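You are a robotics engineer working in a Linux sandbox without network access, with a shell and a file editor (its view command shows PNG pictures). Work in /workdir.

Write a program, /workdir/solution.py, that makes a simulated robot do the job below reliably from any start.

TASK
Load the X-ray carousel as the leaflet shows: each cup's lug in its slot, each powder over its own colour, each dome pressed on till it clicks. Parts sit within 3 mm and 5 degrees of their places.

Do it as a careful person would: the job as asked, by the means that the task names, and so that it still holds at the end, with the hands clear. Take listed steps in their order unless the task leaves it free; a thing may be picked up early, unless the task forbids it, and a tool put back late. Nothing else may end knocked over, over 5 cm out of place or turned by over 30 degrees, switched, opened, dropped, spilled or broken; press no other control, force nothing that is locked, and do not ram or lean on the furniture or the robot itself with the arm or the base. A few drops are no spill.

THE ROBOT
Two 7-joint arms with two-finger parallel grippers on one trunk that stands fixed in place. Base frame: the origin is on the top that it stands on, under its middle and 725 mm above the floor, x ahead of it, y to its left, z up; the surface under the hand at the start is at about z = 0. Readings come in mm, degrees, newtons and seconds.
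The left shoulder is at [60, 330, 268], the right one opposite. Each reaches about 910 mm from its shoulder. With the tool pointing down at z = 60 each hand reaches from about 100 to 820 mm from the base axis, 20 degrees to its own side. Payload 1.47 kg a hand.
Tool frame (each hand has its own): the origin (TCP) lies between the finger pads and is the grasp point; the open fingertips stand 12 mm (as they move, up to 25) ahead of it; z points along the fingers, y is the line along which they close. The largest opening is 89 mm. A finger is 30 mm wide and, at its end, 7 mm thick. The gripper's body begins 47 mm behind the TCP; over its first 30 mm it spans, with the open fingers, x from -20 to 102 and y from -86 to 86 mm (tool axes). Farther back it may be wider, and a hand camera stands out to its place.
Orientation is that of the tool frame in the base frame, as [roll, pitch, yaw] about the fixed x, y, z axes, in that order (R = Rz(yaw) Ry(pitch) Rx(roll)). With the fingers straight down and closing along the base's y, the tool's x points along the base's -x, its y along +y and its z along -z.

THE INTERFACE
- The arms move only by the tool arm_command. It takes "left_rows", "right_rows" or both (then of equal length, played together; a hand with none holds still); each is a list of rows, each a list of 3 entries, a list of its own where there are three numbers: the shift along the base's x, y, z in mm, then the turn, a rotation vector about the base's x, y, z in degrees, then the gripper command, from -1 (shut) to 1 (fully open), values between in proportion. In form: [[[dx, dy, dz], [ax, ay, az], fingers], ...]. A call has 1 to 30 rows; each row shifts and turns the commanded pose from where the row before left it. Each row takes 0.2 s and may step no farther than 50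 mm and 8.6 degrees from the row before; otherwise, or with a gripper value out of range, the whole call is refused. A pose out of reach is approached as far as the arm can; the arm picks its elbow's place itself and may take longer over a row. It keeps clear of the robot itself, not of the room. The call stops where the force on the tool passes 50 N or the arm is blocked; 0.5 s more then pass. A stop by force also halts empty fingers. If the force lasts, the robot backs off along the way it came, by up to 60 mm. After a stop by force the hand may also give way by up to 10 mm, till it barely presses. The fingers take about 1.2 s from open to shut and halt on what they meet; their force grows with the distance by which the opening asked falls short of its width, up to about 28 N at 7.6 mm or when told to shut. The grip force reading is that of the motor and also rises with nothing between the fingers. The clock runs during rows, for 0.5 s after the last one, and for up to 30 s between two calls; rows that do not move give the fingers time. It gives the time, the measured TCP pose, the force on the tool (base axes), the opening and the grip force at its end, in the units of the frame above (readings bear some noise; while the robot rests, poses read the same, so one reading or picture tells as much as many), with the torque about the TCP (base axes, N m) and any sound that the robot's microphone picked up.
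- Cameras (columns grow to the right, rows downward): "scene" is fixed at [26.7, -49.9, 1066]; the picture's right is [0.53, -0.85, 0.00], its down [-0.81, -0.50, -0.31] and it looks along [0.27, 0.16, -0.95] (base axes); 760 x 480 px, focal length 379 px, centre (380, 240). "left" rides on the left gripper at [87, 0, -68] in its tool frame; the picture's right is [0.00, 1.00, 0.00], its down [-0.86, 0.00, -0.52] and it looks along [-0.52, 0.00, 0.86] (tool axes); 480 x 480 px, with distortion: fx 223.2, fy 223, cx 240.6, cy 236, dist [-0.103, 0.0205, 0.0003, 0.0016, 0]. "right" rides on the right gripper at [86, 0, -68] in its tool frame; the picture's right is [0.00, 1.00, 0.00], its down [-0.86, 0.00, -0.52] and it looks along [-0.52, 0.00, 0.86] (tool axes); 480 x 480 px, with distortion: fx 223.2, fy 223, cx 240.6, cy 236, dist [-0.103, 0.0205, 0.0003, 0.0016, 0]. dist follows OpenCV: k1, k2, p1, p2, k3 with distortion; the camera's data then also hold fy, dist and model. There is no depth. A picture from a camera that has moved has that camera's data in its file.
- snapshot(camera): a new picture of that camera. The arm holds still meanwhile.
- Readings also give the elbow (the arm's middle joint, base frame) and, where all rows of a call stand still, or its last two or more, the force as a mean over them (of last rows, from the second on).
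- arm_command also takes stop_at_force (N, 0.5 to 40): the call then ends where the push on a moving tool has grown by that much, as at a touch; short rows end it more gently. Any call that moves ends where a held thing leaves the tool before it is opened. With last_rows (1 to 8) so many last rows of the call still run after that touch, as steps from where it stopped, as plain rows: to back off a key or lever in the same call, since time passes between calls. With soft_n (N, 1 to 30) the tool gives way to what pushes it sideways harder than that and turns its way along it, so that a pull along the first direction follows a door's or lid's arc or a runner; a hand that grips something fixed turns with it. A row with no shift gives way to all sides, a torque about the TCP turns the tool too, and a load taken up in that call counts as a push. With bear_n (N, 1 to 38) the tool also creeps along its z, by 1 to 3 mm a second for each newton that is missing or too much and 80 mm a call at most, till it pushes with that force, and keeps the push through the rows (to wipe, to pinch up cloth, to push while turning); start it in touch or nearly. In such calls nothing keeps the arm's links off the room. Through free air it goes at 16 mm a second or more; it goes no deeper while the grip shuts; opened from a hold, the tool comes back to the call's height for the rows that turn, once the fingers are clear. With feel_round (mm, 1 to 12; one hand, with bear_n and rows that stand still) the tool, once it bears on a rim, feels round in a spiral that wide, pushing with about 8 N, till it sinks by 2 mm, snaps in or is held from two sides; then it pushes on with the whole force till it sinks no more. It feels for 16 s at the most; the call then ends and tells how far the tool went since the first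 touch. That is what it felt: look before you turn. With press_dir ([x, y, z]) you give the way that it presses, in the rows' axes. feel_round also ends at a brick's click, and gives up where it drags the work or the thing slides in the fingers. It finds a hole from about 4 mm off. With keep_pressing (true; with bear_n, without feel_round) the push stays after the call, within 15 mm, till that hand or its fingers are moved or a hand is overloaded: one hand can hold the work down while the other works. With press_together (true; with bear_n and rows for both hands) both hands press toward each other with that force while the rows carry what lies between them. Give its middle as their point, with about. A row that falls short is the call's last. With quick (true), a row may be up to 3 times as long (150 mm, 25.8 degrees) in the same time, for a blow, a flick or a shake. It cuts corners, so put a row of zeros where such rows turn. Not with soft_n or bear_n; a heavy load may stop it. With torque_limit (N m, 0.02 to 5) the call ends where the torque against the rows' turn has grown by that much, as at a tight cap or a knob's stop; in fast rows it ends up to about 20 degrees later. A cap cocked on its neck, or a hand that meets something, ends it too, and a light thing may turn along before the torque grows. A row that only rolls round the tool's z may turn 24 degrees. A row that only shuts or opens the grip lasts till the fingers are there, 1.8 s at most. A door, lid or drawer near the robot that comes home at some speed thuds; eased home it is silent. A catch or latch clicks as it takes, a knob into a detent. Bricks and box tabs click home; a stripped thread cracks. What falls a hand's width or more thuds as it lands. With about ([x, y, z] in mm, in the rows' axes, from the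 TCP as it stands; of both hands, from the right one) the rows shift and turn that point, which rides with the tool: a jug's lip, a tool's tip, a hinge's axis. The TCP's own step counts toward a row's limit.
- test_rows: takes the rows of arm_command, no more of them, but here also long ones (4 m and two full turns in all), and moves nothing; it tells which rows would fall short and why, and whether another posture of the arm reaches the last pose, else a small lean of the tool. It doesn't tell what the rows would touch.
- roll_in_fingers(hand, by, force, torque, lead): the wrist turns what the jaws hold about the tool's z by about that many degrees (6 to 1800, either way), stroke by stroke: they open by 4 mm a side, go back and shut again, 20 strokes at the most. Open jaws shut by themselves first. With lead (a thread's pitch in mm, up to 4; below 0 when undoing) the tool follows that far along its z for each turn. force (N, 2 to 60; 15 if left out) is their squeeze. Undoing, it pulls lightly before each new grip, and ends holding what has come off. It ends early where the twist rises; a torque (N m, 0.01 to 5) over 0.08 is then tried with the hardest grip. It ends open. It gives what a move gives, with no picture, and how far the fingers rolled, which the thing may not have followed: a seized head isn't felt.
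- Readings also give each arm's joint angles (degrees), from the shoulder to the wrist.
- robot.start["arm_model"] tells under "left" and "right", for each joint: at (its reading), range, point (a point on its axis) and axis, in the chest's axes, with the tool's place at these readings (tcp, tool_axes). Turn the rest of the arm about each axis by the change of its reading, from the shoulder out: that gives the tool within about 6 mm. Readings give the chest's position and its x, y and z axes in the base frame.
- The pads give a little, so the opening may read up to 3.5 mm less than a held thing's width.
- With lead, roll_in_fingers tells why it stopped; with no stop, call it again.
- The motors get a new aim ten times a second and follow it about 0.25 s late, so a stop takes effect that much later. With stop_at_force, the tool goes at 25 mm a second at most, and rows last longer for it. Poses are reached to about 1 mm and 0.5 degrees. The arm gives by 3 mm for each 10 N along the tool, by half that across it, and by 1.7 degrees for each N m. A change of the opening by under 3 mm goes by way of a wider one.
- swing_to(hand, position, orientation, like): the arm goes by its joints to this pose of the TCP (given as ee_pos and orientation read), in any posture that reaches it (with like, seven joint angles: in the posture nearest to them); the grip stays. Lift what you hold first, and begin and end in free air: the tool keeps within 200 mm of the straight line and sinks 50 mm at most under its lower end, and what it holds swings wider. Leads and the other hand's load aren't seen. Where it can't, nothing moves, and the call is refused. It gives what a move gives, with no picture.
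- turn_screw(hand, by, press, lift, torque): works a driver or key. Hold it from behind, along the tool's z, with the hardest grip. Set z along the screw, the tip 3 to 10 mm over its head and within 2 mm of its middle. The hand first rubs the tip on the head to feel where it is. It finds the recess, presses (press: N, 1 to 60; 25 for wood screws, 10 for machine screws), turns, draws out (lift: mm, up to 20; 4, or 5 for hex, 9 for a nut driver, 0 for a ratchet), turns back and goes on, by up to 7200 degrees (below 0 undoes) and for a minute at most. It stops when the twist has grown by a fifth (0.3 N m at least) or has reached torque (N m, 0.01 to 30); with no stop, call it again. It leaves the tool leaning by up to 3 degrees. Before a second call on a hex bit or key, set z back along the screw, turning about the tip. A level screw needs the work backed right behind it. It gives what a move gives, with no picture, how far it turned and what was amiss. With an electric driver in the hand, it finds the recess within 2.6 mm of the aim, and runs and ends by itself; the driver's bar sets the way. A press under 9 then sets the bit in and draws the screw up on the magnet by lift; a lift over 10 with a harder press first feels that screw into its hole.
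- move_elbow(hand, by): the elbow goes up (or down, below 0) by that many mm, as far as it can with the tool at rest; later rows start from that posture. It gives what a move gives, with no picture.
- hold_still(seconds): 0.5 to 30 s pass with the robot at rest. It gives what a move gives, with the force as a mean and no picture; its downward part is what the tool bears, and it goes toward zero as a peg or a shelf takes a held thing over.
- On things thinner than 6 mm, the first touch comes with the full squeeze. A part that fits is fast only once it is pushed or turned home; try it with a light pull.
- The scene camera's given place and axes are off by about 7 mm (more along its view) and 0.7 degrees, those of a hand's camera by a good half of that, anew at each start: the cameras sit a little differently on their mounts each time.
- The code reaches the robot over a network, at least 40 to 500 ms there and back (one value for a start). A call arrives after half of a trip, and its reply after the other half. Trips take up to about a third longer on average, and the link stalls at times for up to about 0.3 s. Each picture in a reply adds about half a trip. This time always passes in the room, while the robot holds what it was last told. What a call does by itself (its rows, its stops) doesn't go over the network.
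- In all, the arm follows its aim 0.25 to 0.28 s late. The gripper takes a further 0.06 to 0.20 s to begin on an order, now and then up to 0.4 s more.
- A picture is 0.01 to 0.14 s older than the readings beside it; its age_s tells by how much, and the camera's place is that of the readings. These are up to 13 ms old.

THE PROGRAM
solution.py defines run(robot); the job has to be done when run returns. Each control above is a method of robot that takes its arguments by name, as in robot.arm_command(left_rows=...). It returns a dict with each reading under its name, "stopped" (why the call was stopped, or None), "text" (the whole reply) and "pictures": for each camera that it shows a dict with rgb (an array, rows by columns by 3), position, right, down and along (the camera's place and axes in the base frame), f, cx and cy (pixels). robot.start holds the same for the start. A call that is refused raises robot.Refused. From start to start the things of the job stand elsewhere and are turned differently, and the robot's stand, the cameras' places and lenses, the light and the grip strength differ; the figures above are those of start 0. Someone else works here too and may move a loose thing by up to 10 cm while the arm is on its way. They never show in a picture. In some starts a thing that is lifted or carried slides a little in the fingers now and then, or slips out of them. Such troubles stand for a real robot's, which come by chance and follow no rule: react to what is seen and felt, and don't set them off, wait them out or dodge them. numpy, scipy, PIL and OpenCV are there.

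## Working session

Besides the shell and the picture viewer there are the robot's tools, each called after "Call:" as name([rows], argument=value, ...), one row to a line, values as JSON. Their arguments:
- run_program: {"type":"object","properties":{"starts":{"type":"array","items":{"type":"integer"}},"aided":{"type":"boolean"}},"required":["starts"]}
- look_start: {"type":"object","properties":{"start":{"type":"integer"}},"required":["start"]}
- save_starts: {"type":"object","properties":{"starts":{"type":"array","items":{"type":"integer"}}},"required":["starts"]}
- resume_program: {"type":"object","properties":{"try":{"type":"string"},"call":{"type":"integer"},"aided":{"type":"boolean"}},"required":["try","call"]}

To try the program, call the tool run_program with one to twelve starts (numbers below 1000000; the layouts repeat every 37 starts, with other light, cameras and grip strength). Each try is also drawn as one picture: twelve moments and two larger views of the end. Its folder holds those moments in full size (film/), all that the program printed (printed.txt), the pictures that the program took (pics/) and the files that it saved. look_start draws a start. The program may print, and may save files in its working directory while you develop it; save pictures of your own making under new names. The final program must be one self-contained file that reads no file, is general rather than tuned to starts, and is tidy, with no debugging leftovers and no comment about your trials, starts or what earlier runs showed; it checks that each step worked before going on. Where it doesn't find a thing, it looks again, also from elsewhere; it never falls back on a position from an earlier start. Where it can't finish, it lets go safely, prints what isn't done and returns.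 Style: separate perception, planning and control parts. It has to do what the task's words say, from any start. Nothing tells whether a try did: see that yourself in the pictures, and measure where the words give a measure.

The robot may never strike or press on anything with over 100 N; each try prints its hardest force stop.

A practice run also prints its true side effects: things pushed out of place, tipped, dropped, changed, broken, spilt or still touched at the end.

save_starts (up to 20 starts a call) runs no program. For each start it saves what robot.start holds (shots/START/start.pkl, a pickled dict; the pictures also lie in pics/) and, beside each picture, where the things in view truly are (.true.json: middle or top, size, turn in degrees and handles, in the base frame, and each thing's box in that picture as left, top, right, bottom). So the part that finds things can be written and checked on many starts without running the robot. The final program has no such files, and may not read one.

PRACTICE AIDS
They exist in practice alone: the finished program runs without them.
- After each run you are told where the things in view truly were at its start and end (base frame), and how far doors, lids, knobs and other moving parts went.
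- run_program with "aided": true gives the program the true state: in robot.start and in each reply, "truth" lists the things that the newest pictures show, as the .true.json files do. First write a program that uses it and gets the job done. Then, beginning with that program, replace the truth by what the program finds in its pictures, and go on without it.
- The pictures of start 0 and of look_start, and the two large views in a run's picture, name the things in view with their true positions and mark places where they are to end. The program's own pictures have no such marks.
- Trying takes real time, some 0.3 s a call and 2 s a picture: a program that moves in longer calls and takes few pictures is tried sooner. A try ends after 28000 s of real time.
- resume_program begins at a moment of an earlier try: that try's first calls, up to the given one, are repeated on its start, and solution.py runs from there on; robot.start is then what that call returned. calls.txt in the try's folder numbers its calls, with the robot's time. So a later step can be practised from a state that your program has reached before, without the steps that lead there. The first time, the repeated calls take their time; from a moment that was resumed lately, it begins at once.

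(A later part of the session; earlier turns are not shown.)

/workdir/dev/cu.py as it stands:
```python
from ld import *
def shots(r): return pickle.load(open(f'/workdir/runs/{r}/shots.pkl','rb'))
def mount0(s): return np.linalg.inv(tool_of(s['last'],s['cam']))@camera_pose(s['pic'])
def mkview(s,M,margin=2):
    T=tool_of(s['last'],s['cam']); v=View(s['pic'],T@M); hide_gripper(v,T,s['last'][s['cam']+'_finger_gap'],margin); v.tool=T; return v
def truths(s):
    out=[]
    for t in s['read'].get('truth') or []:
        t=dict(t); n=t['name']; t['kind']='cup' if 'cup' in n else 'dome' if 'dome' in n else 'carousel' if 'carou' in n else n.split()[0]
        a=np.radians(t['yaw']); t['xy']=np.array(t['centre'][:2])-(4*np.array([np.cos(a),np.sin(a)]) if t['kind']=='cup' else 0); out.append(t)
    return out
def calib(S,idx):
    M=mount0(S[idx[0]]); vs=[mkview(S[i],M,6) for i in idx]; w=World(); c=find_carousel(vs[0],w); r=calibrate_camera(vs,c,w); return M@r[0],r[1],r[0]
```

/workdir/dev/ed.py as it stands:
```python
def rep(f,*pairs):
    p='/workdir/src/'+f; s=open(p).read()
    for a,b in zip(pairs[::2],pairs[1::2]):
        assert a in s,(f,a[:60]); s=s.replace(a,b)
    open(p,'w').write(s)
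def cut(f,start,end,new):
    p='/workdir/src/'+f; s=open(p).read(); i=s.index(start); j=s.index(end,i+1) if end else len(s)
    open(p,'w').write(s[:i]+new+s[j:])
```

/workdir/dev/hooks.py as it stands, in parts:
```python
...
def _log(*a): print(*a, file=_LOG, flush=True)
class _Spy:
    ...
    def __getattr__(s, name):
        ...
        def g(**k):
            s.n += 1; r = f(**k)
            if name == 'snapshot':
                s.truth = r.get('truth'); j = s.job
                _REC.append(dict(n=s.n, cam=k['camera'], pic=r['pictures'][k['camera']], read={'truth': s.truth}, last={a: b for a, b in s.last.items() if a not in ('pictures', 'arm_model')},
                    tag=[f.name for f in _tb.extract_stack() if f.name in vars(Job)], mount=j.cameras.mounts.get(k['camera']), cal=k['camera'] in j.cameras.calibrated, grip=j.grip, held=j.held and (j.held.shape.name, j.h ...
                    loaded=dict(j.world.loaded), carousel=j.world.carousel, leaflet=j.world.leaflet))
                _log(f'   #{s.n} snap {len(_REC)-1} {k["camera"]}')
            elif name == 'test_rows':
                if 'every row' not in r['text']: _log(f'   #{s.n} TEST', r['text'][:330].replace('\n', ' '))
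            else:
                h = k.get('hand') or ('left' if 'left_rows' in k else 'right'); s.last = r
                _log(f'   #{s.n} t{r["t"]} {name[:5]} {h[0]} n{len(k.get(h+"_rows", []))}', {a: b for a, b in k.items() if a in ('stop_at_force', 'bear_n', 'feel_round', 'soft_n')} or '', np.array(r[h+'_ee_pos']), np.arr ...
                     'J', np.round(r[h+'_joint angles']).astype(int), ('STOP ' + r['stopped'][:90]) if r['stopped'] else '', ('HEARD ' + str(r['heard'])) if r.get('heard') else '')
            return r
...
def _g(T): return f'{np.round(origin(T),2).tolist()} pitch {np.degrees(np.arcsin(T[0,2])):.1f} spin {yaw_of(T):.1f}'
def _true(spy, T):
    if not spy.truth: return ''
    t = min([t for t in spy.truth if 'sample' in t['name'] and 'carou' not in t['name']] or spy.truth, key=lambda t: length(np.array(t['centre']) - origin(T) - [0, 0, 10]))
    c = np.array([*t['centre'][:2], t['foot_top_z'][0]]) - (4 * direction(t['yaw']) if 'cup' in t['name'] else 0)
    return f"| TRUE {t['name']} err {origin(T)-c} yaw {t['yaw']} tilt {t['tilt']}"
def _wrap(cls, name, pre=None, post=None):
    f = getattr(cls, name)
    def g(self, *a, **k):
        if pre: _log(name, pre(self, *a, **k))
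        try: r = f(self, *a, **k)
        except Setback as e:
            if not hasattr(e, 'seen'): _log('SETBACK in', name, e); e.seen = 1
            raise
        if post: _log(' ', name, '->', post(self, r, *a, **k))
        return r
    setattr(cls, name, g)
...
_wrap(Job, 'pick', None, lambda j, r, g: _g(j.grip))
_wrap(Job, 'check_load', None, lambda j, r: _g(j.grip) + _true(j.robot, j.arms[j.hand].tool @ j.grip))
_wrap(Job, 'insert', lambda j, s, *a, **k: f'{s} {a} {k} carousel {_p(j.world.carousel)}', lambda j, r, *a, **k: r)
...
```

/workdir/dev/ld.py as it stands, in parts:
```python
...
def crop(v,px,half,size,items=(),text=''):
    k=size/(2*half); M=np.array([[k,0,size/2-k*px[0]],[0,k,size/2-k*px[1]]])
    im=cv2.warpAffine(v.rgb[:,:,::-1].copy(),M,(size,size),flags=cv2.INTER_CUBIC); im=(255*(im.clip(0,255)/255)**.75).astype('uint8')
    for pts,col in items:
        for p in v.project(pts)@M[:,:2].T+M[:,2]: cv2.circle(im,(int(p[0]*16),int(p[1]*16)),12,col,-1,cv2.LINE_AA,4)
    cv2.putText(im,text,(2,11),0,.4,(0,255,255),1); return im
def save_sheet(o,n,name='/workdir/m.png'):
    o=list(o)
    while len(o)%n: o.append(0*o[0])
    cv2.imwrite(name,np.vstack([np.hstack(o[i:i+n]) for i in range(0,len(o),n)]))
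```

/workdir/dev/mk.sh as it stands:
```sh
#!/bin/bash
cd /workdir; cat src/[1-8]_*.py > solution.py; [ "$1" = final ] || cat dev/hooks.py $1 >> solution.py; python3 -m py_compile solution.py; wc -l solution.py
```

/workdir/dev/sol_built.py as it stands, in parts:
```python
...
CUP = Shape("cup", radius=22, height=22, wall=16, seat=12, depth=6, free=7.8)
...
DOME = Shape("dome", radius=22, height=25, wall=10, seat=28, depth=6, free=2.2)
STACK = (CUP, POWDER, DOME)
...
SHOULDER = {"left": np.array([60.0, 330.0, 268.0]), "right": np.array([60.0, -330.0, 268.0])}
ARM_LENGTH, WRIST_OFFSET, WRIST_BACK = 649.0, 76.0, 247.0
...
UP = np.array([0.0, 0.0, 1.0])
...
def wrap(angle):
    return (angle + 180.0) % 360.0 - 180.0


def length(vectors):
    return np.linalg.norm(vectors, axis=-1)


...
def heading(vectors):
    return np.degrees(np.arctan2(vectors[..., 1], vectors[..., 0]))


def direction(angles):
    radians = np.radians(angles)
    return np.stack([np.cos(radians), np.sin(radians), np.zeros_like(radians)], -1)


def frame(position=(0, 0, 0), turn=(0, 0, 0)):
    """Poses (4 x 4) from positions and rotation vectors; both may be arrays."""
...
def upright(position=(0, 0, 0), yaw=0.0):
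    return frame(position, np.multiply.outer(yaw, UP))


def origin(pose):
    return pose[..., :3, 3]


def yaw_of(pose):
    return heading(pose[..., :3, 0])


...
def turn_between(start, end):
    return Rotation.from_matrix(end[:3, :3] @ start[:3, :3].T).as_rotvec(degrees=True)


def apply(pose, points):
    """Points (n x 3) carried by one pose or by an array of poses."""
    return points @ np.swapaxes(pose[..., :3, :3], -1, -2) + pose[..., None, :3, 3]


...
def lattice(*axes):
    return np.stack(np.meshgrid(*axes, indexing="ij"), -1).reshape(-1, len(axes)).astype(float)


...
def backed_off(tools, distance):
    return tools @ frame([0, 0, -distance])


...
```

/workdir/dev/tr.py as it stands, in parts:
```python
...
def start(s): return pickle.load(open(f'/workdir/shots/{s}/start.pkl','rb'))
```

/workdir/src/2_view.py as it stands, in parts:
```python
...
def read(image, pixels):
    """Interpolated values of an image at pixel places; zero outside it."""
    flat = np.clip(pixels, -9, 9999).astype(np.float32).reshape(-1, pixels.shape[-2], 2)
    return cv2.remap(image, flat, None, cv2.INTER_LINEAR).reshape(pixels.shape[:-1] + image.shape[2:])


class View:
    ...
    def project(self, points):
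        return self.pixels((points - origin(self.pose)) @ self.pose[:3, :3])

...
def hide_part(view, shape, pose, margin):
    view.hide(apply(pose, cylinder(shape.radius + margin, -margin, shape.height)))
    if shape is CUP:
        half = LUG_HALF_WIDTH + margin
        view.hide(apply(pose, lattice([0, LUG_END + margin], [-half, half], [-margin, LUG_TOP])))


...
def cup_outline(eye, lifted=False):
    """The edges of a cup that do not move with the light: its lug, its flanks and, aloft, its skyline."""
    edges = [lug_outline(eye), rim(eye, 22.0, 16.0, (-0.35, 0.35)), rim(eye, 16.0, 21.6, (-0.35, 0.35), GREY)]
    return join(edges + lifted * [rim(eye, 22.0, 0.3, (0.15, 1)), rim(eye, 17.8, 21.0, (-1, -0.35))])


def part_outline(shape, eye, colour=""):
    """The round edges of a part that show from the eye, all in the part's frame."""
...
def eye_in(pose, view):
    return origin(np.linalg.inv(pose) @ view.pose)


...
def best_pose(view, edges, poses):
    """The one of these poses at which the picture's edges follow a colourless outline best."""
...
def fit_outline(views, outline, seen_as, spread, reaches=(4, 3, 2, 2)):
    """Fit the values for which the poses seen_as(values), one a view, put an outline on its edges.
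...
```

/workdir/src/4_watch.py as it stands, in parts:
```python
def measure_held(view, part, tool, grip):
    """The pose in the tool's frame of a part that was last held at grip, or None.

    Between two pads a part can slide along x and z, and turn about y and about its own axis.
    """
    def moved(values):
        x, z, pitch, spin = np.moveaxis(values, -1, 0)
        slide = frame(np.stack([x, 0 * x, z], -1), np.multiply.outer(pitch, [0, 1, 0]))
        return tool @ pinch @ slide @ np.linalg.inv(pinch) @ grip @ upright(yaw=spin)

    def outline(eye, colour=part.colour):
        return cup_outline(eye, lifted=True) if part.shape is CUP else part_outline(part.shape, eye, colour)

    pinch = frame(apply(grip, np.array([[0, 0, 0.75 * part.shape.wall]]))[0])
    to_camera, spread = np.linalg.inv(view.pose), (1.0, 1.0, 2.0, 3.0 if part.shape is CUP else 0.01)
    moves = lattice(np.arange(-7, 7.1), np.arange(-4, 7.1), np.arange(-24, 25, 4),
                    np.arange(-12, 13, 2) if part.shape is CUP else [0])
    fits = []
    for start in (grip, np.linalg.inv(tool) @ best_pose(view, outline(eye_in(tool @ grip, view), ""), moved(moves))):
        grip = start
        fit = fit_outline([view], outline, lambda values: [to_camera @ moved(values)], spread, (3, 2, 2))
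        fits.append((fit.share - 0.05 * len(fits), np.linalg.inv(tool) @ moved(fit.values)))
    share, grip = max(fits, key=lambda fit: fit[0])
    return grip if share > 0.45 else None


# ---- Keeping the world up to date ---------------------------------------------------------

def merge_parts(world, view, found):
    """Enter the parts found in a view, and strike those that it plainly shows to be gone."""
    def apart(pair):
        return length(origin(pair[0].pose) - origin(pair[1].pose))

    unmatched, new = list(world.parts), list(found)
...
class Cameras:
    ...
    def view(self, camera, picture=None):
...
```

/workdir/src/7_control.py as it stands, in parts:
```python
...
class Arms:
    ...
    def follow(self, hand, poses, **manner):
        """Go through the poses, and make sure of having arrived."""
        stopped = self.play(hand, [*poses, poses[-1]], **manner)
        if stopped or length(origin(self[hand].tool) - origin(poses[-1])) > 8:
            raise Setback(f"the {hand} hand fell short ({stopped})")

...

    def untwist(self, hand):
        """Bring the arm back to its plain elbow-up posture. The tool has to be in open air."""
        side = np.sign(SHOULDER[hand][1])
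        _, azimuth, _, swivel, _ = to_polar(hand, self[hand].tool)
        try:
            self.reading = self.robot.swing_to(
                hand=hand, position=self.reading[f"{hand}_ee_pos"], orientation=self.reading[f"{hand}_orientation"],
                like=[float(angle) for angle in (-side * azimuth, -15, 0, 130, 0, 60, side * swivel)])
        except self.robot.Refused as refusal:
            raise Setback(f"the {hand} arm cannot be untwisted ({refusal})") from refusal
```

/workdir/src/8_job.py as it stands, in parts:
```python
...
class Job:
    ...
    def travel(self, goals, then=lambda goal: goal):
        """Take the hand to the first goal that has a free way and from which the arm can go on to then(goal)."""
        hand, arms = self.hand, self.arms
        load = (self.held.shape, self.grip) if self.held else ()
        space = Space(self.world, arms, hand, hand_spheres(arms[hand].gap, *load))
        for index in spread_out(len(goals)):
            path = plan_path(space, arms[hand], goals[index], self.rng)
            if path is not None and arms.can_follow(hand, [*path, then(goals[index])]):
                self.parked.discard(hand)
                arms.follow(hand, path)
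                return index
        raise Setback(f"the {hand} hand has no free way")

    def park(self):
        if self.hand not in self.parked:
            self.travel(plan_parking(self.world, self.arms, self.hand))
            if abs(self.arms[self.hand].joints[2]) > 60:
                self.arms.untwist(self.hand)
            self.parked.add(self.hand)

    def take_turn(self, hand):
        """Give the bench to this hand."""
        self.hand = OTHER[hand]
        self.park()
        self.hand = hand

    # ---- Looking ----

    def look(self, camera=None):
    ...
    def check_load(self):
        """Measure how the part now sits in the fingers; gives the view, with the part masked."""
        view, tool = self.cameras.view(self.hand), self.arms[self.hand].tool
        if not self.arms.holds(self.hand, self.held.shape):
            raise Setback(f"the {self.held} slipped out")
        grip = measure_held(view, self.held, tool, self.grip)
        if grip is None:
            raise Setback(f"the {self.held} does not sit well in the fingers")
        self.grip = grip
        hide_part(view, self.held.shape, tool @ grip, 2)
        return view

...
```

```bash
cd /workdir && grep -v "^   #" runs/011_start13/log.txt | cut -c1-260 | sed 's/| c\[.*//' | head -150
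```

```text
  survey -> [531.  312.4   0. ] yaw -86.5 tilt 0.0d[336,484]e16s9 bp[310,267]e18s7 rp[476,86]e18s7 gp[418,104]e17s6 c[439,641]e17s6L c[426,783]e19s5L c[353,574]e16s5L d[220,-110]e18s9 yp[309,-26]e17s7 d[162,-54]e33s9 d[111,549]e33s8
reach_for =========== left cup [438.8 641.2   0. ] yaw 87.4 tilt 0.0 real 7 | d[336,484]e16s9 bp[310,267]e18s7 rp[476,86]e18s7 gp[418,104]e17s6 c[439,641]e17s6L c[426,783]e19s5L c[353,574]e16s5L d[220,-110]e18s9 yp[309,-26]e17s7 d[162,-54]e33s9 d[111,549]e33s8
park right
calibrate left
  calibrate -> [ 90.8   2.3 -72.6] [234.4 123.8   0. ] yaw 120.7 tilt 0.0
  reach_for -> green cost 25 [435.3 646.    0. ] yaw 87.4 tilt 0.0 tool [490.6  40.1  31.3  37.3  -0. ] | TRUE sample cup err [0.2 0.  0. ] yaw 91.0 tilt 0
  pick -> [-0.29, -0.42, 31.4] pitch -0.3 spin -12.0
  check_load -> [-0.63, -0.42, 33.68] pitch -3.1 spin -12.0| TRUE sample cup err [-0.5  0.3 -2.6] yaw 32.0 tilt 0
insert green () {'feel': False} carousel [234.6 124.    0. ] yaw 120.7 tilt 0.0
touch_down off [-0.  -0.3  7.8]
  touch_down -> off [-0.  -0.   4.3]
  insert -> False
  check_load -> [-1.19, -0.42, 34.14] pitch -2.5 spin -12.2| TRUE sample cup err [-1.5 -0.5 -1.2] yaw 32.0 tilt 3
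insert green () {'feel': False} carousel [234.7 124.    0. ] yaw 120.7 tilt 0.0
touch_down off [ 0.2 -0.1  7.6]
  touch_down -> off [-0.5  0.2  3.6]
  insert -> False
  check_load -> [-1.63, -0.42, 34.52] pitch -1.9 spin -12.3| TRUE sample cup err [-2.  -0.6 -1.2] yaw 31.0 tilt 2
insert green () {'feel': True} carousel [234.8 123.7   0. ] yaw 120.7 tilt 0.0
touch_down off [-0.1  0.7  7.9]
  touch_down -> off [-0.1 -0.2  3.7]
  insert -> True
reach_for =========== left cup [353.2 574.4   0. ] yaw -31.2 tilt 0.0 real 102 | d[331,486]e3s9 bp[319,265]e1s9 rp[476,86]e18s7 gp[425,104]e1s10 c[423,787]e1s8L c[353,574]e16s5L d[227,-107]e4s9 yp[316,-24]e2s7 d[154,-40]e13s9 d[111,549]e33s8
park right
  reach_for -> yellow cost 21 [348.6 575.9   0. ] yaw -30.4 tilt 0.0 tool [379.1  40.4  31.3 -60.9  -0. ] | TRUE sample cup err [ 0.  -0.1  0. ] yaw -30.0 tilt 0
SETBACK in pick the left hand did not get hold of the cup
recover left
reach_for =========== left cup [438.4 537.2   0. ] yaw -29.0 tilt 0.0 real 120 | d[331,485]e1s10 bp[319,265]e1s9 rp[476,86]e18s7 gp[425,104]e1s10 c[423,787]e1s8L d[227,-107]e4s9 yp[316,-24]e2s7 d[154,-40]e13s9 d[111,549]e33s8 c[248,412]e3s4L c[438,537]e1s9L
park right
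  reach_for -> yellow cost 21 [438.3 537.2   0. ] yaw -28.8 tilt 0.0 tool [431.4  28.7  31.3 -57.6  -0. ] | TRUE sample cup err [-0.2 -0.7  0. ] yaw -29.0 tilt 0
  pick -> [0.81, 0.06, 31.0] pitch -0.1 spin 0.3
  check_load -> [-1.3, 0.06, 35.21] pitch -2.2 spin 0.2| TRUE sample cup err [-0.9  1.1 -3.8] yaw -59.0 tilt 0
insert yellow () {'feel': False} carousel [234.5 123.3   0. ] yaw 120.6 tilt 0.0
touch_down off [0.4 0.3 8.1]
  touch_down -> off [-0.1 -0.   3.2]
  insert -> False
  check_load -> [-1.96, 0.06, 38.28] pitch -6.7 spin 0.1| TRUE sample cup err [-1.2  3.  -6.3] yaw -59.0 tilt 2
insert yellow () {'feel': False} carousel [234.5 123.7   0. ] yaw 120.7 tilt 0.0
touch_down off [-0.6  0.9  8.2]
  touch_down -> off [-0.4  0.6  2.1]
  insert -> False
  check_load -> [-1.85, 0.06, 38.11] pitch -6.7 spin 0.1| TRUE sample cup err [-2.5  3.4 -2.9] yaw -59.0 tilt 7
insert yellow () {'feel': True} carousel [234.4 123.7   0. ] yaw 120.7 tilt 0.0
touch_down off [0.5 0.5 7.6]
  touch_down -> off [ 0.1 -0.7  2.8]
  insert -> True
reach_for =========== left cup [246.4 411.5   0. ] yaw -91.9 tilt 0.0 real 183 | d[331,485]e1s10 bp[319,265]e1s9 rp[476,86]e18s7 gp[425,103]e2s10 c[423,787]e1s8L d[227,-107]e4s9 yp[316,-24]e1s10 d[152,-41]e2s9 d[111,549]e33s8 c[246,411]e3s4L
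park right
  reach_for -> blue cost 24 [247.  411.2   0. ] yaw -91.4 tilt 0.0 tool [ 203.8   23.5   31.3 -104.9   -0. ] | TRUE sample cup err [-0.1  0.2  0. ] yaw -91.0 tilt 0
  pick -> [0.61, 0.03, 31.3] pitch -0.0 spin 10.7
  check_load -> [-1.59, 0.03, 35.71] pitch -2.1 spin 12.0| TRUE sample cup err [ 1.5  1.3 -4.3] yaw -149.0 tilt 0
insert blue () {'feel': False} carousel [234.1 123.4   0. ] yaw 120.6 tilt 0.0
touch_down off [0.2 0.3 8.2]
  touch_down -> off [ 0.3 -0.2  3.3]
  insert -> False
  check_load -> [-1.49, 0.03, 35.38] pitch -1.7 spin 11.5| TRUE sample cup err [ 1.8  1.9 -2.7] yaw -148.0 tilt 2
insert blue () {'feel': False} carousel [234.3 123.6   0. ] yaw 120.6 tilt 0.0
touch_down off [ 0.3 -0.3  8.1]
  touch_down -> off [ 0.5 -0.1  2.6]
  insert -> False
  check_load -> [-1.27, 0.03, 35.19] pitch -1.7 spin 11.8| TRUE sample cup err [ 1.3  1.1 -3. ] yaw -148.0 tilt 2
insert blue () {'feel': True} carousel [234.3 123.5   0. ] yaw 120.6 tilt 0.0
touch_down off [-0.1 -0.1  7.8]
  touch_down -> off [0.  0.3 2.8]
  insert -> True
reach_for =========== left cup [422.6 787.4   0. ] yaw 175.2 tilt 0.0 real 237 | d[331,485]e1s10 bp[319,265]e1s9 rp[476,86]e18s7 gp[425,103]e2s10 c[423,787]e1s8L d[227,-107]e4s9 yp[316,-24]e1s10 d[149,-40]e1s9 d[111,549]e33s8
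park right
  reach_for -> red cost 55 [420.9 788.5   0. ] yaw 177.0 tilt 0.0 tool [583.5  51.8  31.3 105.3  -0. ] | TRUE sample cup err [-0.1  0.7  0. ] yaw 177.0 tilt 0
  pick -> [-0.71, -0.19, 31.2] pitch 0.2 spin -19.0
  check_load -> [-0.84, -0.19, 32.16] pitch -0.3 spin -19.4| TRUE sample cup err [-0.5 -0.2 -0.5] yaw 122.0 tilt 1
insert red () {'feel': False} carousel [233.9 124.    0. ] yaw 120.6 tilt 0.0
touch_down off [-0.5 -0.4  7.9]
  touch_down -> off [ 0.  -0.4 -0.5]
  insert -> True
reach_for =========== left green powder [424.7 103.1   0. ] yaw 0.0 tilt 0.0 real 280 | d[331,485]e1s10 bp[318,266]e1s9 rp[483,86]e4s7 gp[425,103]e2s10 d[227,-107]e4s9 yp[316,-24]e1s10 d[149,-40]e1s9 d[111,549]e33s8
park right
  reach_for -> green cost 10 [426.3 104.7   0. ] yaw 0.0 tilt 0.0 tool [430.1 -31.6  31.3  81.6  -0. ] | TRUE green powder sample err [0.3 0.7 0. ] yaw -102.0 tilt 0
  pick -> [0.89, -0.14, 30.8] pitch 0.0 spin 50.1
  check_load -> [-3.92, -0.14, 35.32] pitch 2.2 spin 50.1| TRUE green powder sample err [-3.5 -2.3 -4.2] yaw -112.0 tilt 0
insert green () {'feel': False} carousel [234.6 124.1   0. ] yaw 120.8 tilt 0.0
touch_down off [-0.  -0.1  7.4]
  touch_down -> off [-0.   0.3  0.1]
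  insert -> True
reach_for =========== left yellow powder [315.7 -24.1   0. ] yaw 0.0 tilt 0.0 real 312 | d[331,485]e1s10 bp[319,265]e1s9 rp[484,86]e1s8 d[227,-107]e4s9 yp[316,-24]e1s10 d[149,-40]e1s9 d[111,549]e33s8
park right
  reach_for -> yellow cost 7 [316.7 -24.    0. ] yaw 0.0 tilt 0.0 tool [437.3 -54.   31.3  64.   -0. ] | TRUE yellow powder sample err [0.7 0.  0. ] yaw 8.0 tilt 0
  pick -> [-0.21, 0.02, 31.1] pitch -0.1 spin 10.3
  check_load -> [-4.69, 0.02, 35.07] pitch 2.6 spin 10.3| TRUE yellow powder sample err [-3.9 -0.5 -3.3] yaw -2.0 tilt 0
insert yellow () {'feel': False} carousel [234.8 123.4   0. ] yaw 120.8 tilt 0.0
touch_down off [-0.3  0.1  7.1]
  touch_down -> off [ 0.2 -0.2  0.7]
  insert -> True
reach_for =========== left blue powder [319.  265.4   0. ] yaw 0.0 tilt 0.0 real 341 | d[331,485]e1s10 bp[319,265]e1s9 rp[484,86]e1s8 d[228,-107]e2s9 d[149,-40]e1s9 d[111,549]e33s8
park right
  reach_for -> blue cost 9 [318.5 265.6   0. ] yaw 0.0 tilt 0.0 tool [266.4 -14.   31.3   4.   -0. ] | TRUE blue powder sample err [ 0.5 -0.4  0. ] yaw -116.0 tilt 0
  pick -> [0.62, 0.01, 31.5] pitch 0.2 spin -9.8
  check_load -> [-4.61, 0.01, 36.55] pitch 3.0 spin -9.8| TRUE blue powder sample err [-4.7  1.3 -4.7] yaw -125.0 tilt 0
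insert blue () {'feel': False} carousel [234.1 123.4   0. ] yaw 120.6 tilt 0.0
touch_down off [ 0.4 -0.3  7.3]
  touch_down -> off [-0.7  0.1 -0.4]
  insert -> True
reach_for =========== left red powder [484.2  86.4   0. ] yaw 0.0 tilt 0.0 real 372 | d[331,485]e1s10 rp[484,86]e1s8 d[228,-107]e2s9 d[149,-42]e2s9 d[111,549]e33s8
park right
  reach_for -> red cost 11 [484.5  85.9   0. ] yaw 0.0 tilt 0.0 tool [489.7 -29.9  31.3  -0.1  -0. ] | TRUE red powder sample err [ 0.5 -0.1  0. ] yaw 5.0 tilt 0
  pick -> [0.26, 0.14, 31.0] pitch -0.1 spin -29.8
  check_load -> [-5.95, 0.14, 36.88] pitch 3.2 spin -29.8| TRUE red powder sample err [-4.4  2.5 -6. ] yaw 6.0 tilt 0
insert red () {'feel': False} carousel [234.  123.7   0. ] yaw 120.7 tilt 0.0
touch_down off [-0.  -0.8  6.5]
  touch_down -> off [-0.4  0.6 -0.9]
  insert -> True
reach_for =========== left dome [149.5 -41.7   0. ] yaw 0.0 tilt 0.0 real 403 | d[331,485]e1s10 d[228,-107]e2s9 d[149,-42]e2s9 d[111,549]e33s8
park right
SETBACK in travel the left hand has no free way
recover left
reach_for =========== left dome [ 227.9 -107.3    0. ] yaw 0.0 tilt 0.0 real 411 | d[331,485]e1s10 d[228,-107]e2s9 d[149,-42]e2s9 d[111,549]e33s8
park right
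  reach_for -> yellow cost 8 [ 227.7 -107.7    0. ] yaw 0.0 tilt 0.0 tool [468.8 -69.   25.7  -1.   -0. ] | TRUE sample dome err [-0.3 -0.7  0. ] yaw 118.0 tilt 0
  pick -> [0.21, 0.03, 25.6] pitch 0.1 spin -70.1
  check_load -> [0.42, 0.03, 25.01] pitch -0.0 spin -70.1| TRUE sample dome err [ 0.7 -0.7  0.3] yaw 119.0 tilt 0
insert yellow () {'feel': False} carousel [234.7 123.6   0. ] yaw 120.6 tilt 0.0
touch_down off [-0.3 -0.4  7.4]
  touch_down -> off [0.5 0.2 0.6]
  insert -> True
reach_for =========== left dome [331.4 485.4   0. ] yaw 0.0 tilt 0.0 real 446 | d[331,485]e1s10 d[150,-41]e2s9 d[111,549]e33s8
park right
  reach_for -> green cost 14 [330.4 485.    0. ] yaw 0.0 tilt 0.0 tool [311.7  29.8  25.7 -49.8  -0. ] | TRUE sample dome err [0.4 0.  0. ] yaw -93.0 tilt 0
  pick -> [0.96, -0.01, 25.3] pitch 0.1 spin -20.0
  check_load -> [0.89, -0.01, 26.01] pitch -1.4 spin -20.0| TRUE sample dome err [ 0.3 -0.5 -0.9] yaw -83.0 tilt 0
insert green () {'feel': False} carousel [234.4 123.8   0. ] yaw 120.6 tilt 0.0
touch_down off [0.3 0.5 7.6]
  touch_down -> off [1.1 0.4 0.2]
  insert -> True
reach_for =========== left dome [122.8 528.5   0. ] yaw 0.0 tilt 0.0 real 481 | d[150,-41]e2s9 d[102,558]e4s8 d[123,528]e7s5
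park right
SETBACK in reach_for a dome is not where it was seen
recover left
reach_for =========== left dome [100.3 558.6   0. ] yaw 0.0 tilt 0.0 real 489 | d[150,-41]e2s9 d[100,559]e1s8
park right
  reach_for -> red cost 19 [100.5 558.7   0. ] yaw 0.0 tilt 0.0 tool [ 232.2   80.    25.7 -110.    -0. ] | TRUE sample dome err [ 0.5 -0.3  0. ] yaw 92.0 tilt 0
  pick -> [0.92, 0.28, 25.69] pitch -0.4 spin -29.7
  check_load -> [1.0, 0.28, 26.2] pitch -1.8 spin -29.7| TRUE sample dome err [ 0.4 -1.  -0.8] yaw 83.0 tilt 1
insert red () {'feel': False} carousel [234.1 123.7   0. ] yaw 120.7 tilt 0.0
touch_down off [ 0.2 -0.1  8. ]
  touch_down -> off [ 0.5 -0.3 -0. ]
  insert -> True
reach_for =========== left dome [149.8 -41.1   0. ] yaw 0.0 tilt 0.0 real 522 | d[150,-41]e2s9
park right
  reach_for -> blue cost 9 [149.6 -42.3   0. ] yaw 0.0 tilt 0.0 tool [382.9 -76.5  25.7  36.5  -0. ] | TRUE sample dome err [ 0.6 -0.3  0. ] yaw 110.0 tilt 0
  pick -> [-0.32, 0.22, 26.4] pitch 0.3 spin -40.1
  check_load -> [-0.44, 0.22, 27.09] pitch -1.3 spin -40.1| TRUE sample dome err [ 0.2  0.2 -0.6] yaw 140.0 tilt 0
```

```bash
cd /workdir/dev && cat > h1.py <<'E'
from cu import *
SH={s.name:s for s in STACK}
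Sx=shots(sys.argv[1]); o=[]
for i,s in enumerate(Sx):
    if s['tag'][-1]=='pick' and Sx[i+1]['tag'][-1]=='check_load':
        n=Sx[i+1]; sh=SH[n['held'][0]]; col=n['held'][1]; grip=n['grip']
        if sh is DOME: continue
        for q in (s,n):
            v=mkview(q,q['mount']); P=v.tool@grip; eye=eye_in(P,v)
            E=cup_outline(eye,True) if sh is CUP else part_outline(sh,eye,col)
            o.append(crop(v,v.project(apply(P,np.array([[0,0,10.]])))[0],55 if sh is CUP else 40,380,[(apply(P,E.points),(0,0,255))],f'{i}'))
save_sheet(o,4)
E
python3 h1.py 011_start13
```

```text
(no output)
```

View /workdir/m.png

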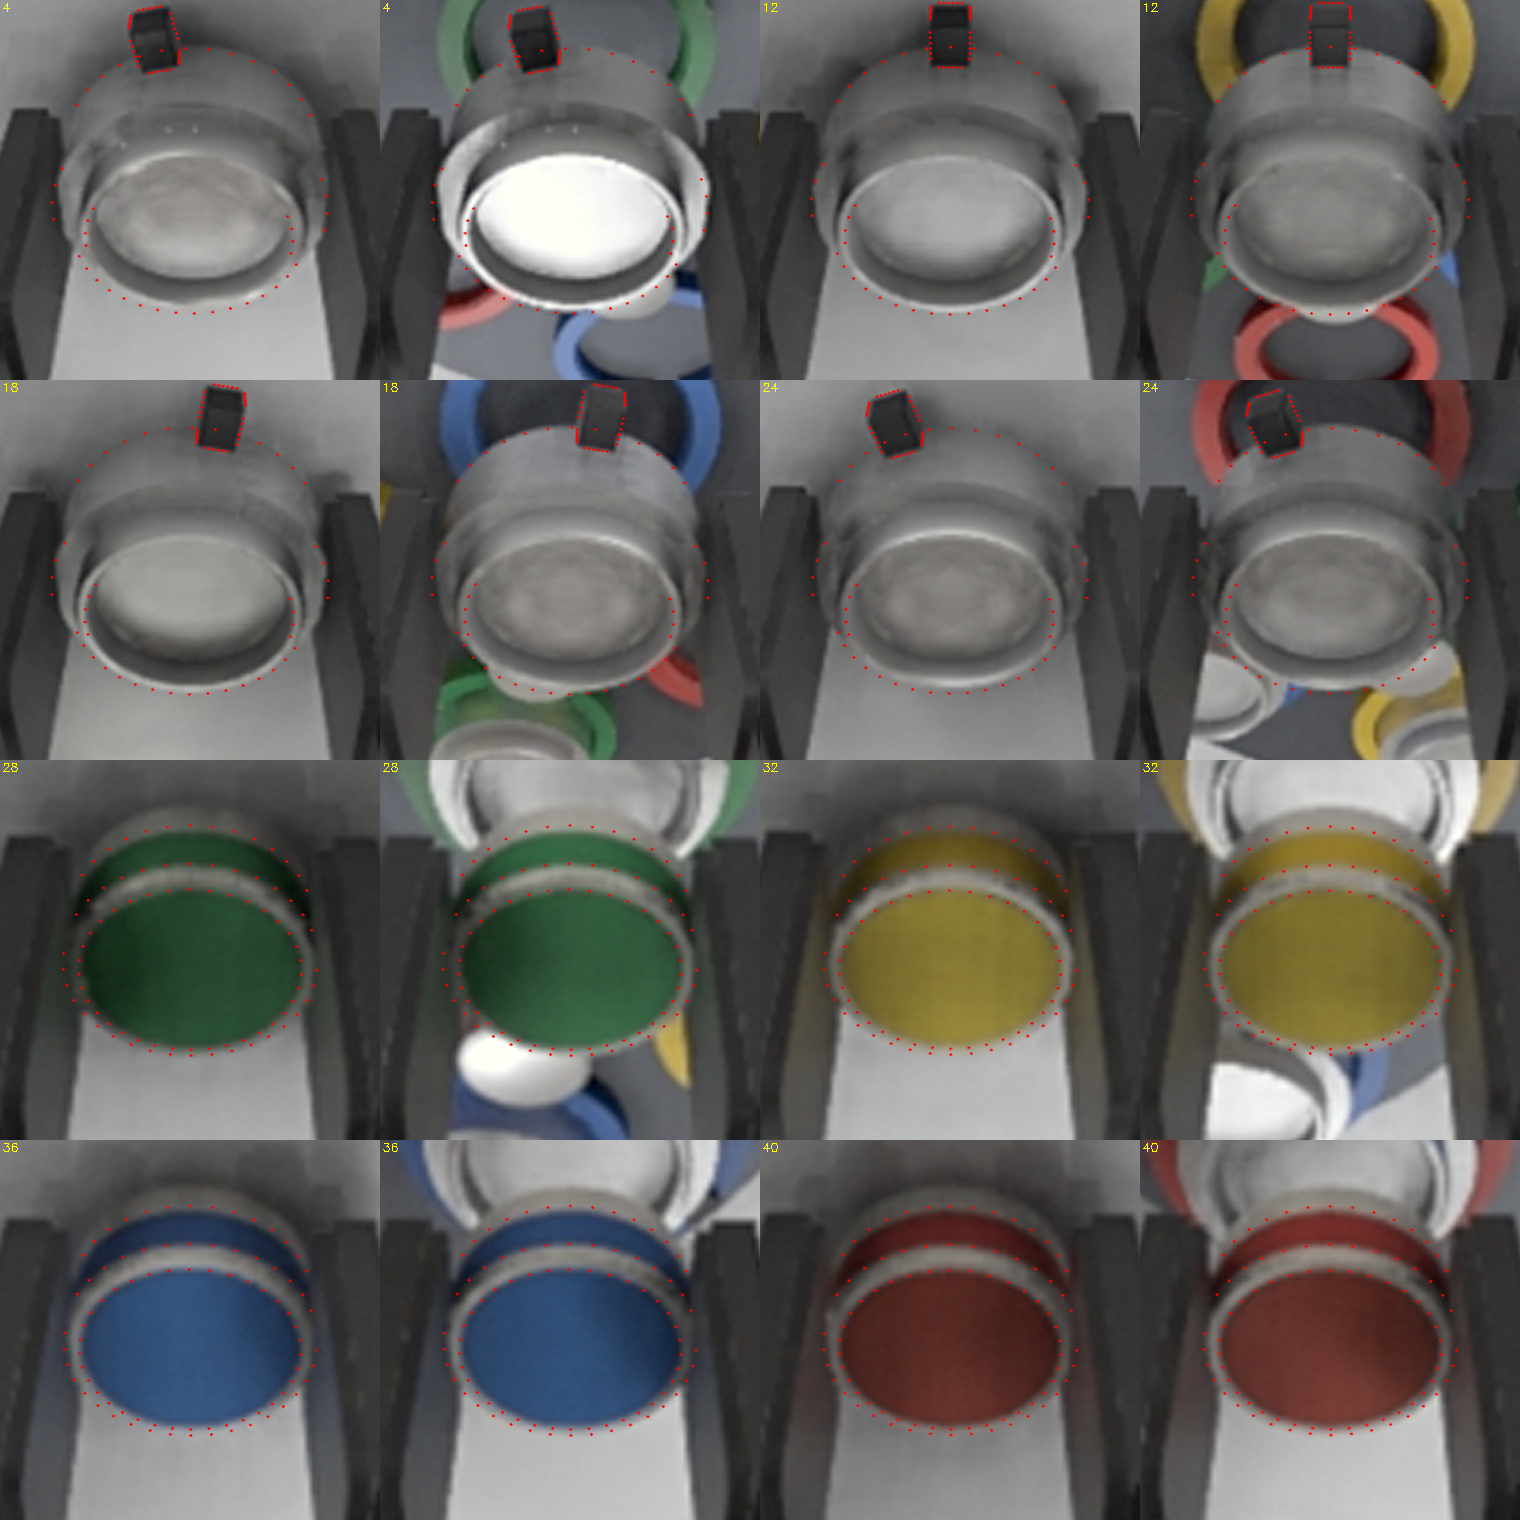

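```bash
cd /workdir && python3 - <<'E'
import re
L=open('runs/011_start13/log.txt').read().split('\n')
for l in L:
    m=re.match(r'\s+#(\d+) t(\S+) (\S+) (\w) n(\d+) .*?(\[.*?\]) (\[.*?\]) F.* J (\[.*?\])',l)
    if m and int(m[5])>8 and 'stop_at' not in l: print(m[1],m[4],m[5],re.sub(' +',' ',m[6]+m[7]+m[8]))
    if 'TEST' in l: print(l[:330])
E
python3 - <<'E'
import pickle
d=pickle.load(open('/workdir/shots/13/start.pkl','rb'))
for h in ('left','right'):
    print(d['arm_model'][h])
E
```

```text
2 r 16 [ 380.5 -330.3 299.7][-179.7 0.1 119.9][ 21 -32 -16 133 -9 78 -111]
4 l 22 [205.4 143.8 129.5][179.9 0. 63.2][ 20 -50 35 168 30 60 91]
7 l 15 [255.3 133.4 90.5][179.9 0.2 -45.5][ 33 -25 14 166 9 39 -7]
10 l 17 [222.9 92.6 110.3][-179.7 -0.1 -170.7][ 60 -26 -5 163 -3 43 -113]
13 l 30 [454.5 513.6 111.3][179.7 0.9 22.8][ 2 4 -27 133 3 44 -5]
24 l 19 [280. 151.1 78.1][179.9 0.3 18.7][ 40 -20 -1 165 0 35 58]
51 l 16 [353.4 575.2 110.7][-180. 0. -21.2][ 23 -13 -64 144 -17 43 -48]
72 l 17 [261.8 78.5 79.4][179.9 0. -59.1][ 72 -13 -22 158 -8 35 -2]
102 l 13 [246.3 411.5 111.5][179.8 -0.1 -82. ][ 18 -69 -49 173 -47 73 -69]
112 l 14 [190.7 96.4 78.4][-179.8 0. -138.9][ 94 -30 -39 167 -29 40 -57]
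135 l 30 [416.8 564.4 108. ][179.9 -3. 49.3][ 34 2 -67 138 2 38 15]
136 l 16 [423.6 787.1 108.4][179.8 -0.1 155.3][ -4 48 -62 95 46 66 76]
146 l 24 [207.8 170.1 78.7][-179.7 -0.3 101.8][ 172 74 -112 171 65 78 102]
158 l 10 [425.1 103. 110.9][-179.6 0.1 59.5][114 56 -93 130 61 71 48]
222 l 11 [484.4 85.5 110.9][-179.9 0.2 -29.8][101 57 -86 117 61 72 -40]
232 l 10 [206.8 168.8 82.9][179.9 -0.1 -29.3][ 173 75 -114 171 65 78 -28]
   #243 TEST left hand would fall short: row 9 (row 9: the arm would meet the robot's body; short by 39.0 mm and 0.0 degrees; another posture of the arm reaches the last pose)
   #244 TEST left hand would fall short: row 9 (row 9: the arm would meet the robot's body; short by 39.0 mm and 0.0 degrees; another posture of the arm reaches the last pose)
   #245 TEST left hand would fall short: row 9 (row 9: the arm would meet the robot's body; short by 39.0 mm and 0.0 degrees; another posture of the arm reaches the last pose)
   #246 TEST left hand would fall short: row 9 (row 9: the arm would meet the robot's body; short by 26.0 mm and 4.0 degrees; another posture of the arm reaches the last pose)
   #247 TEST left hand would fall short: row 9 (row 9: the arm would meet the robot's body; short by 9.0 mm and 2.0 degrees; another posture of the arm reaches the last pose)
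   #248 TEST left hand would fall short: row 9 (row 9: the arm would meet the robot's body; short by 9.0 mm and 2.0 degrees; another posture of the arm reaches the last pose)
   #249 TEST left hand would fall short: row 9 (row 9: the arm would meet the robot's body; short by 30.0 mm and 0.0 degrees; another posture of the arm reaches the last pose)
   #250 TEST left hand would fall short: row 10 (row 10: the arm would meet the robot's body; short by 30.0 mm and 0.0 degrees; another posture of the arm reaches the last pose)
   #251 TEST left hand would fall short: row 8 (row 8: the arm would meet the robot's body; short by 10.0 mm and 1.0 degrees; another posture of the arm reaches the last pose)
   #252 TEST left hand would fall short: row 11 (row 11: the arm would meet the robot's body; short by 19.0 mm and 5.0 degrees; another posture of the arm reaches the last pose)
   #254 TEST left hand would fall short: row 6 (row 6: the arm would meet the robot's body; short by 32.0 mm and 1.0 degrees; another posture of the arm reaches the last pose)
   #255 TEST left hand would fall short: row 6 (row 6: the arm would meet the robot's body; short by 32.0 mm and 0.0 degrees; another posture of the arm reaches the last pose)
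   #256 TEST left hand would fall short: row 6 (row 6: the arm would meet the robot's body; short by 31.0 mm and 2.0 degrees; another posture of the arm reaches the last pose)
   #257 TEST left hand would fall short: row 7 (row 7: the arm would meet the robot's body; short by 26.0 mm and 3.0 degrees; another posture of the arm reaches the last pose)
259 l 11 [ 227.8 -107.2 105.6][179.7 -0.1 -70.2][143 46 -83 123 53 63 -38]
282 l 15 [332.4 485.7 105.2][179.9 0. -29.8][ 112 24 -139 157 22 43 -76]
292 l 12 [278.4 150.6 88.1][-180. 0. -9.8][ 158 49 -113 160 55 58 -11]
305 l 16 [123.1 528.6 104.6][-179.9 0.1 -50.3][ 87 52 -154 176 25 56 -141]
320 l 16 [207.8 170.9 89.4][179.9 0. -39.1][ 171 80 -114 170 65 84 -40]
   #327 TEST left hand would fall short: row 9 (row 9: the arm would meet the robot's body; short by 40.0 mm and 0.0 degrees; another posture of the arm reaches the last pose)
   #328 TEST left hand would fall short: row 11 (row 11: the arm would meet the robot's body; short by 50.0 mm and 0.0 degrees; another posture of the arm reaches the last pose)
   #329 TEST left hand would fall short: row 9 (row 9: the arm would meet the robot's body; short by 9.0 mm and 0.0 degrees; another posture of the arm reaches the last pose)
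   #330 TEST left hand would fall short: row 9 (row 9: the arm would meet the robot's body; short by 39.0 mm and 0.0 degrees; another posture of the arm reaches the last pose)
   #331 TEST left hand would fall short: row 10 (row 10: the arm would meet the robot's body; short by 29.0 mm and 0.0 degrees; another posture of the arm reaches the last pose)
333 l 9 [155.5 -45.7 105.8][179.9 6.1 -30.3][160 60 -97 134 63 80 -3]
357 l 20 [219.8 606.7 298.5][-179.8 -0.1 0.3][ 88 35 -156 134 14 79 -74]
{'at': [-45.04, -15.8, 22.49, 120.91, 6.22, 73.85, 154.95], 'range': [[-175.0, 175.0], [-116.0, 118.0], [-175.0, 175.0], [-3.0, 181.0], [-175.0, 175.0], [-95.0, 178.0], [-175.0, 175.0]], 'point': [[60.0, 330.0, 0.0], [60.0, 330.0, 0.0], [3.6, 273.5, 282.0], [50.8, 292.4, 295.2], [371.8, 433.2, 273.8], [371.8, 433.2, 273.8], [440.6, 465.4, 176.8]], 'axis': [[0.0, 0.0, -1.0], [-0.7076, 0.7066, 0.0], [0.1924, 0.1927, -0.9622], [-0.3937, 0.9133, 0.1042], [-0.8701, -0.4068, 0.2784], [-0.4235, 0.9059, 0.0], [0.0002, 0.0, 1.0]], 'slides': [False, False, False, False, False, False, False], 'tcp': [440.6, 465.4, 27.0], 'tool_axes': [[-1.0, -0.0001, 0.0002], [-0.0001, 1.0, 0.0], [-0.0002, 0.0, -1.0]]}
{'at': [46.84, 6.62, 3.92, 92.8, -0.46, 80.59, -129.19], 'range': [[-175.0, 175.0], [-116.0, 118.0], [-175.0, 175.0], [-3.0, 181.0], [-175.0, 175.0], [-95.0, 178.0], [-175.0, 175.0]], 'point': [[60.0, -330.0, 0.0], [60.0, -330.0, 0.0], [83.1, -305.4, 291.1], [116.1, -265.0, 285.0], [338.1, 6.3, 305.5], [338.1, 6.3, 305.5], [386.1, 65.3, 208.5]], 'axis': [[0.0, 0.0, 1.0], [-0.7294, 0.6841, 0.0], [0.0789, 0.0841, 0.9933], [-0.7742, 0.6329, 0.0079], [0.6234, 0.7646, -0.1634], [-0.775, 0.6319, 0.0], [0.0, 0.0, -1.0]], 'slides': [False, False, False, False, False, False, False], 'tcp': [386.1, 65.3, 58.7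], 'tool_axes': [[-1.0, 0.0, 0.0], [0.0, 1.0, 0.0], [0.0, 0.0, -1.0]]}
```

```bash
cd /workdir/dev && cat > x.py <<'E'
from ed import *
cut('4_watch.py','def measure_held','# ---- Keeping the world','''def measure_held(view, part, tool, grip):
    """The pose in the tool's frame of a part that was last held at grip, or None.

    Between two pads a part can slide, and turn about the tool's y and about its own axis. One picture
    cannot tell a slide along x from one along z, so it is taken to be along z, the way that weight pulls.
    """
    def moved(values):
        z, pitch, spin = np.moveaxis(values, -1, 0)
        slide = frame(np.multiply.outer(z, UP), np.multiply.outer(pitch, [0, 1, 0]))
        return tool @ pinch @ slide @ np.linalg.inv(pinch) @ grip @ upright(yaw=spin)

    def outline(eye, colour=part.colour):
        return cup_outline(eye, lifted=True) if part.shape is CUP else part_outline(part.shape, eye, colour)

    pinch = frame(apply(grip, np.array([[0, 0, 0.75 * part.shape.wall]]))[0])
    to_camera, spread = np.linalg.inv(view.pose), (1.0, 1.0, 3.0 if part.shape is CUP else 0.01)
    moves = lattice(np.arange(-9, 12, 0.7), np.arange(-24, 25, 3), np.arange(-16, 17, 2) if part.shape is CUP else [0])
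    fits = []
    for start in (grip, np.linalg.inv(tool) @ best_pose(view, outline(eye_in(tool @ grip, view), ""), moved(moves))):
        grip = start
        fit = fit_outline([view], outline, lambda values: [to_camera @ moved(values)], spread, (3, 2, 2))
        fits.append((fit.share - 0.05 * len(fits), np.linalg.inv(tool) @ moved(fit.values)))
    share, grip = max(fits, key=lambda fit: fit[0])
    return grip if share > 0.3 else None


def has_slid(shape, grip, seen):
    """Whether two poses of a held part differ by more than a picture's error."""
    middle = np.array([[0, 0, shape.height / 2]])
    return length(apply(seen, middle) - apply(grip, middle))[0] > 1.3 or length(turn_between(grip, seen)) > 4.5


''')
rep('7_control.py','''    def untwist(self, hand):''','''    def raise_elbow(self, hand):
        """Bring back an elbow that has strayed to the side; the tool stays where it is."""
        tool, elbow, _, _ = self[hand]
        aside = np.cross(direction(heading(origin(backed_off(tool, WRIST_BACK)) - SHOULDER[hand])), elbow - SHOULDER[hand])[2]
        if abs(aside) > 50:
            self.reading = self.robot.move_elbow(hand=hand, by=300)

    def twisted(self, hand):
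        return abs(self[hand].joints[2]) > 95

    def untwist(self, hand):''')
rep('8_job.py','''                arms.follow(hand, path)
''','''                arms.follow(hand, path)
                arms.raise_elbow(hand)
''','if abs(self.arms[self.hand].joints[2]) > 60:','if self.arms.twisted(self.hand):',
'''        self.park()
        self.hand = hand
''','''        self.park()
        self.hand = hand
        if self.arms.twisted(hand):
            self.park()
''',
'''        self.grip = grip
        hide_part(view, self.held.shape, tool @ grip, 2)''','''        self.seen = grip
        if has_slid(self.held.shape, self.grip, grip):
            self.grip = grip
        hide_part(view, self.held.shape, tool @ self.grip, 2)''')
E
python3 x.py
python3 - <<'E'
p='/workdir/dev/hooks.py'; s=open(p).read()
s=s.replace("""('HEARD ' + str(r['heard'])) if r.get('heard') else '')""","""('HEARD ' + str(r['heard'])) if r.get('heard') else '', _held(s.job, r, h))
                if name == 'move_elbow' and s.n < 40: _log(r['text'][:200])""")
s=s.replace("def _wrap(","""def _held(j, r, h):
    if not (j.held and r.get('truth')): return ''
    T = frame(r[h+'_ee_pos']); T[:3,:3] = Rotation.from_euler('xyz', r[h+'_orientation'], degrees=True).as_matrix(); P = T @ j.grip
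    mid = apply(P, np.array([[4 * (j.held.shape is CUP), 0, j.held.shape.height / 2]]))[0]
    t = min(r['truth'], key=lambda t: length(np.array(t['centre']) - mid))
    return f"HELD d{(np.array(t['centre']) - mid) @ T[:3,:3]} yaw {wrap(t['yaw'] - yaw_of(P)):.0f} tilt {t['tilt']}"
def _wrap(""",1)
s=s.replace("lambda j, r: _g(j.grip) + _true(","lambda j, r: ('SLID ' if j.grip is j.seen else '') + _g(j.seen) + _true(")
open(p,'w').write(s)
E
./mk.sh
```

```text
1716 solution.py
```

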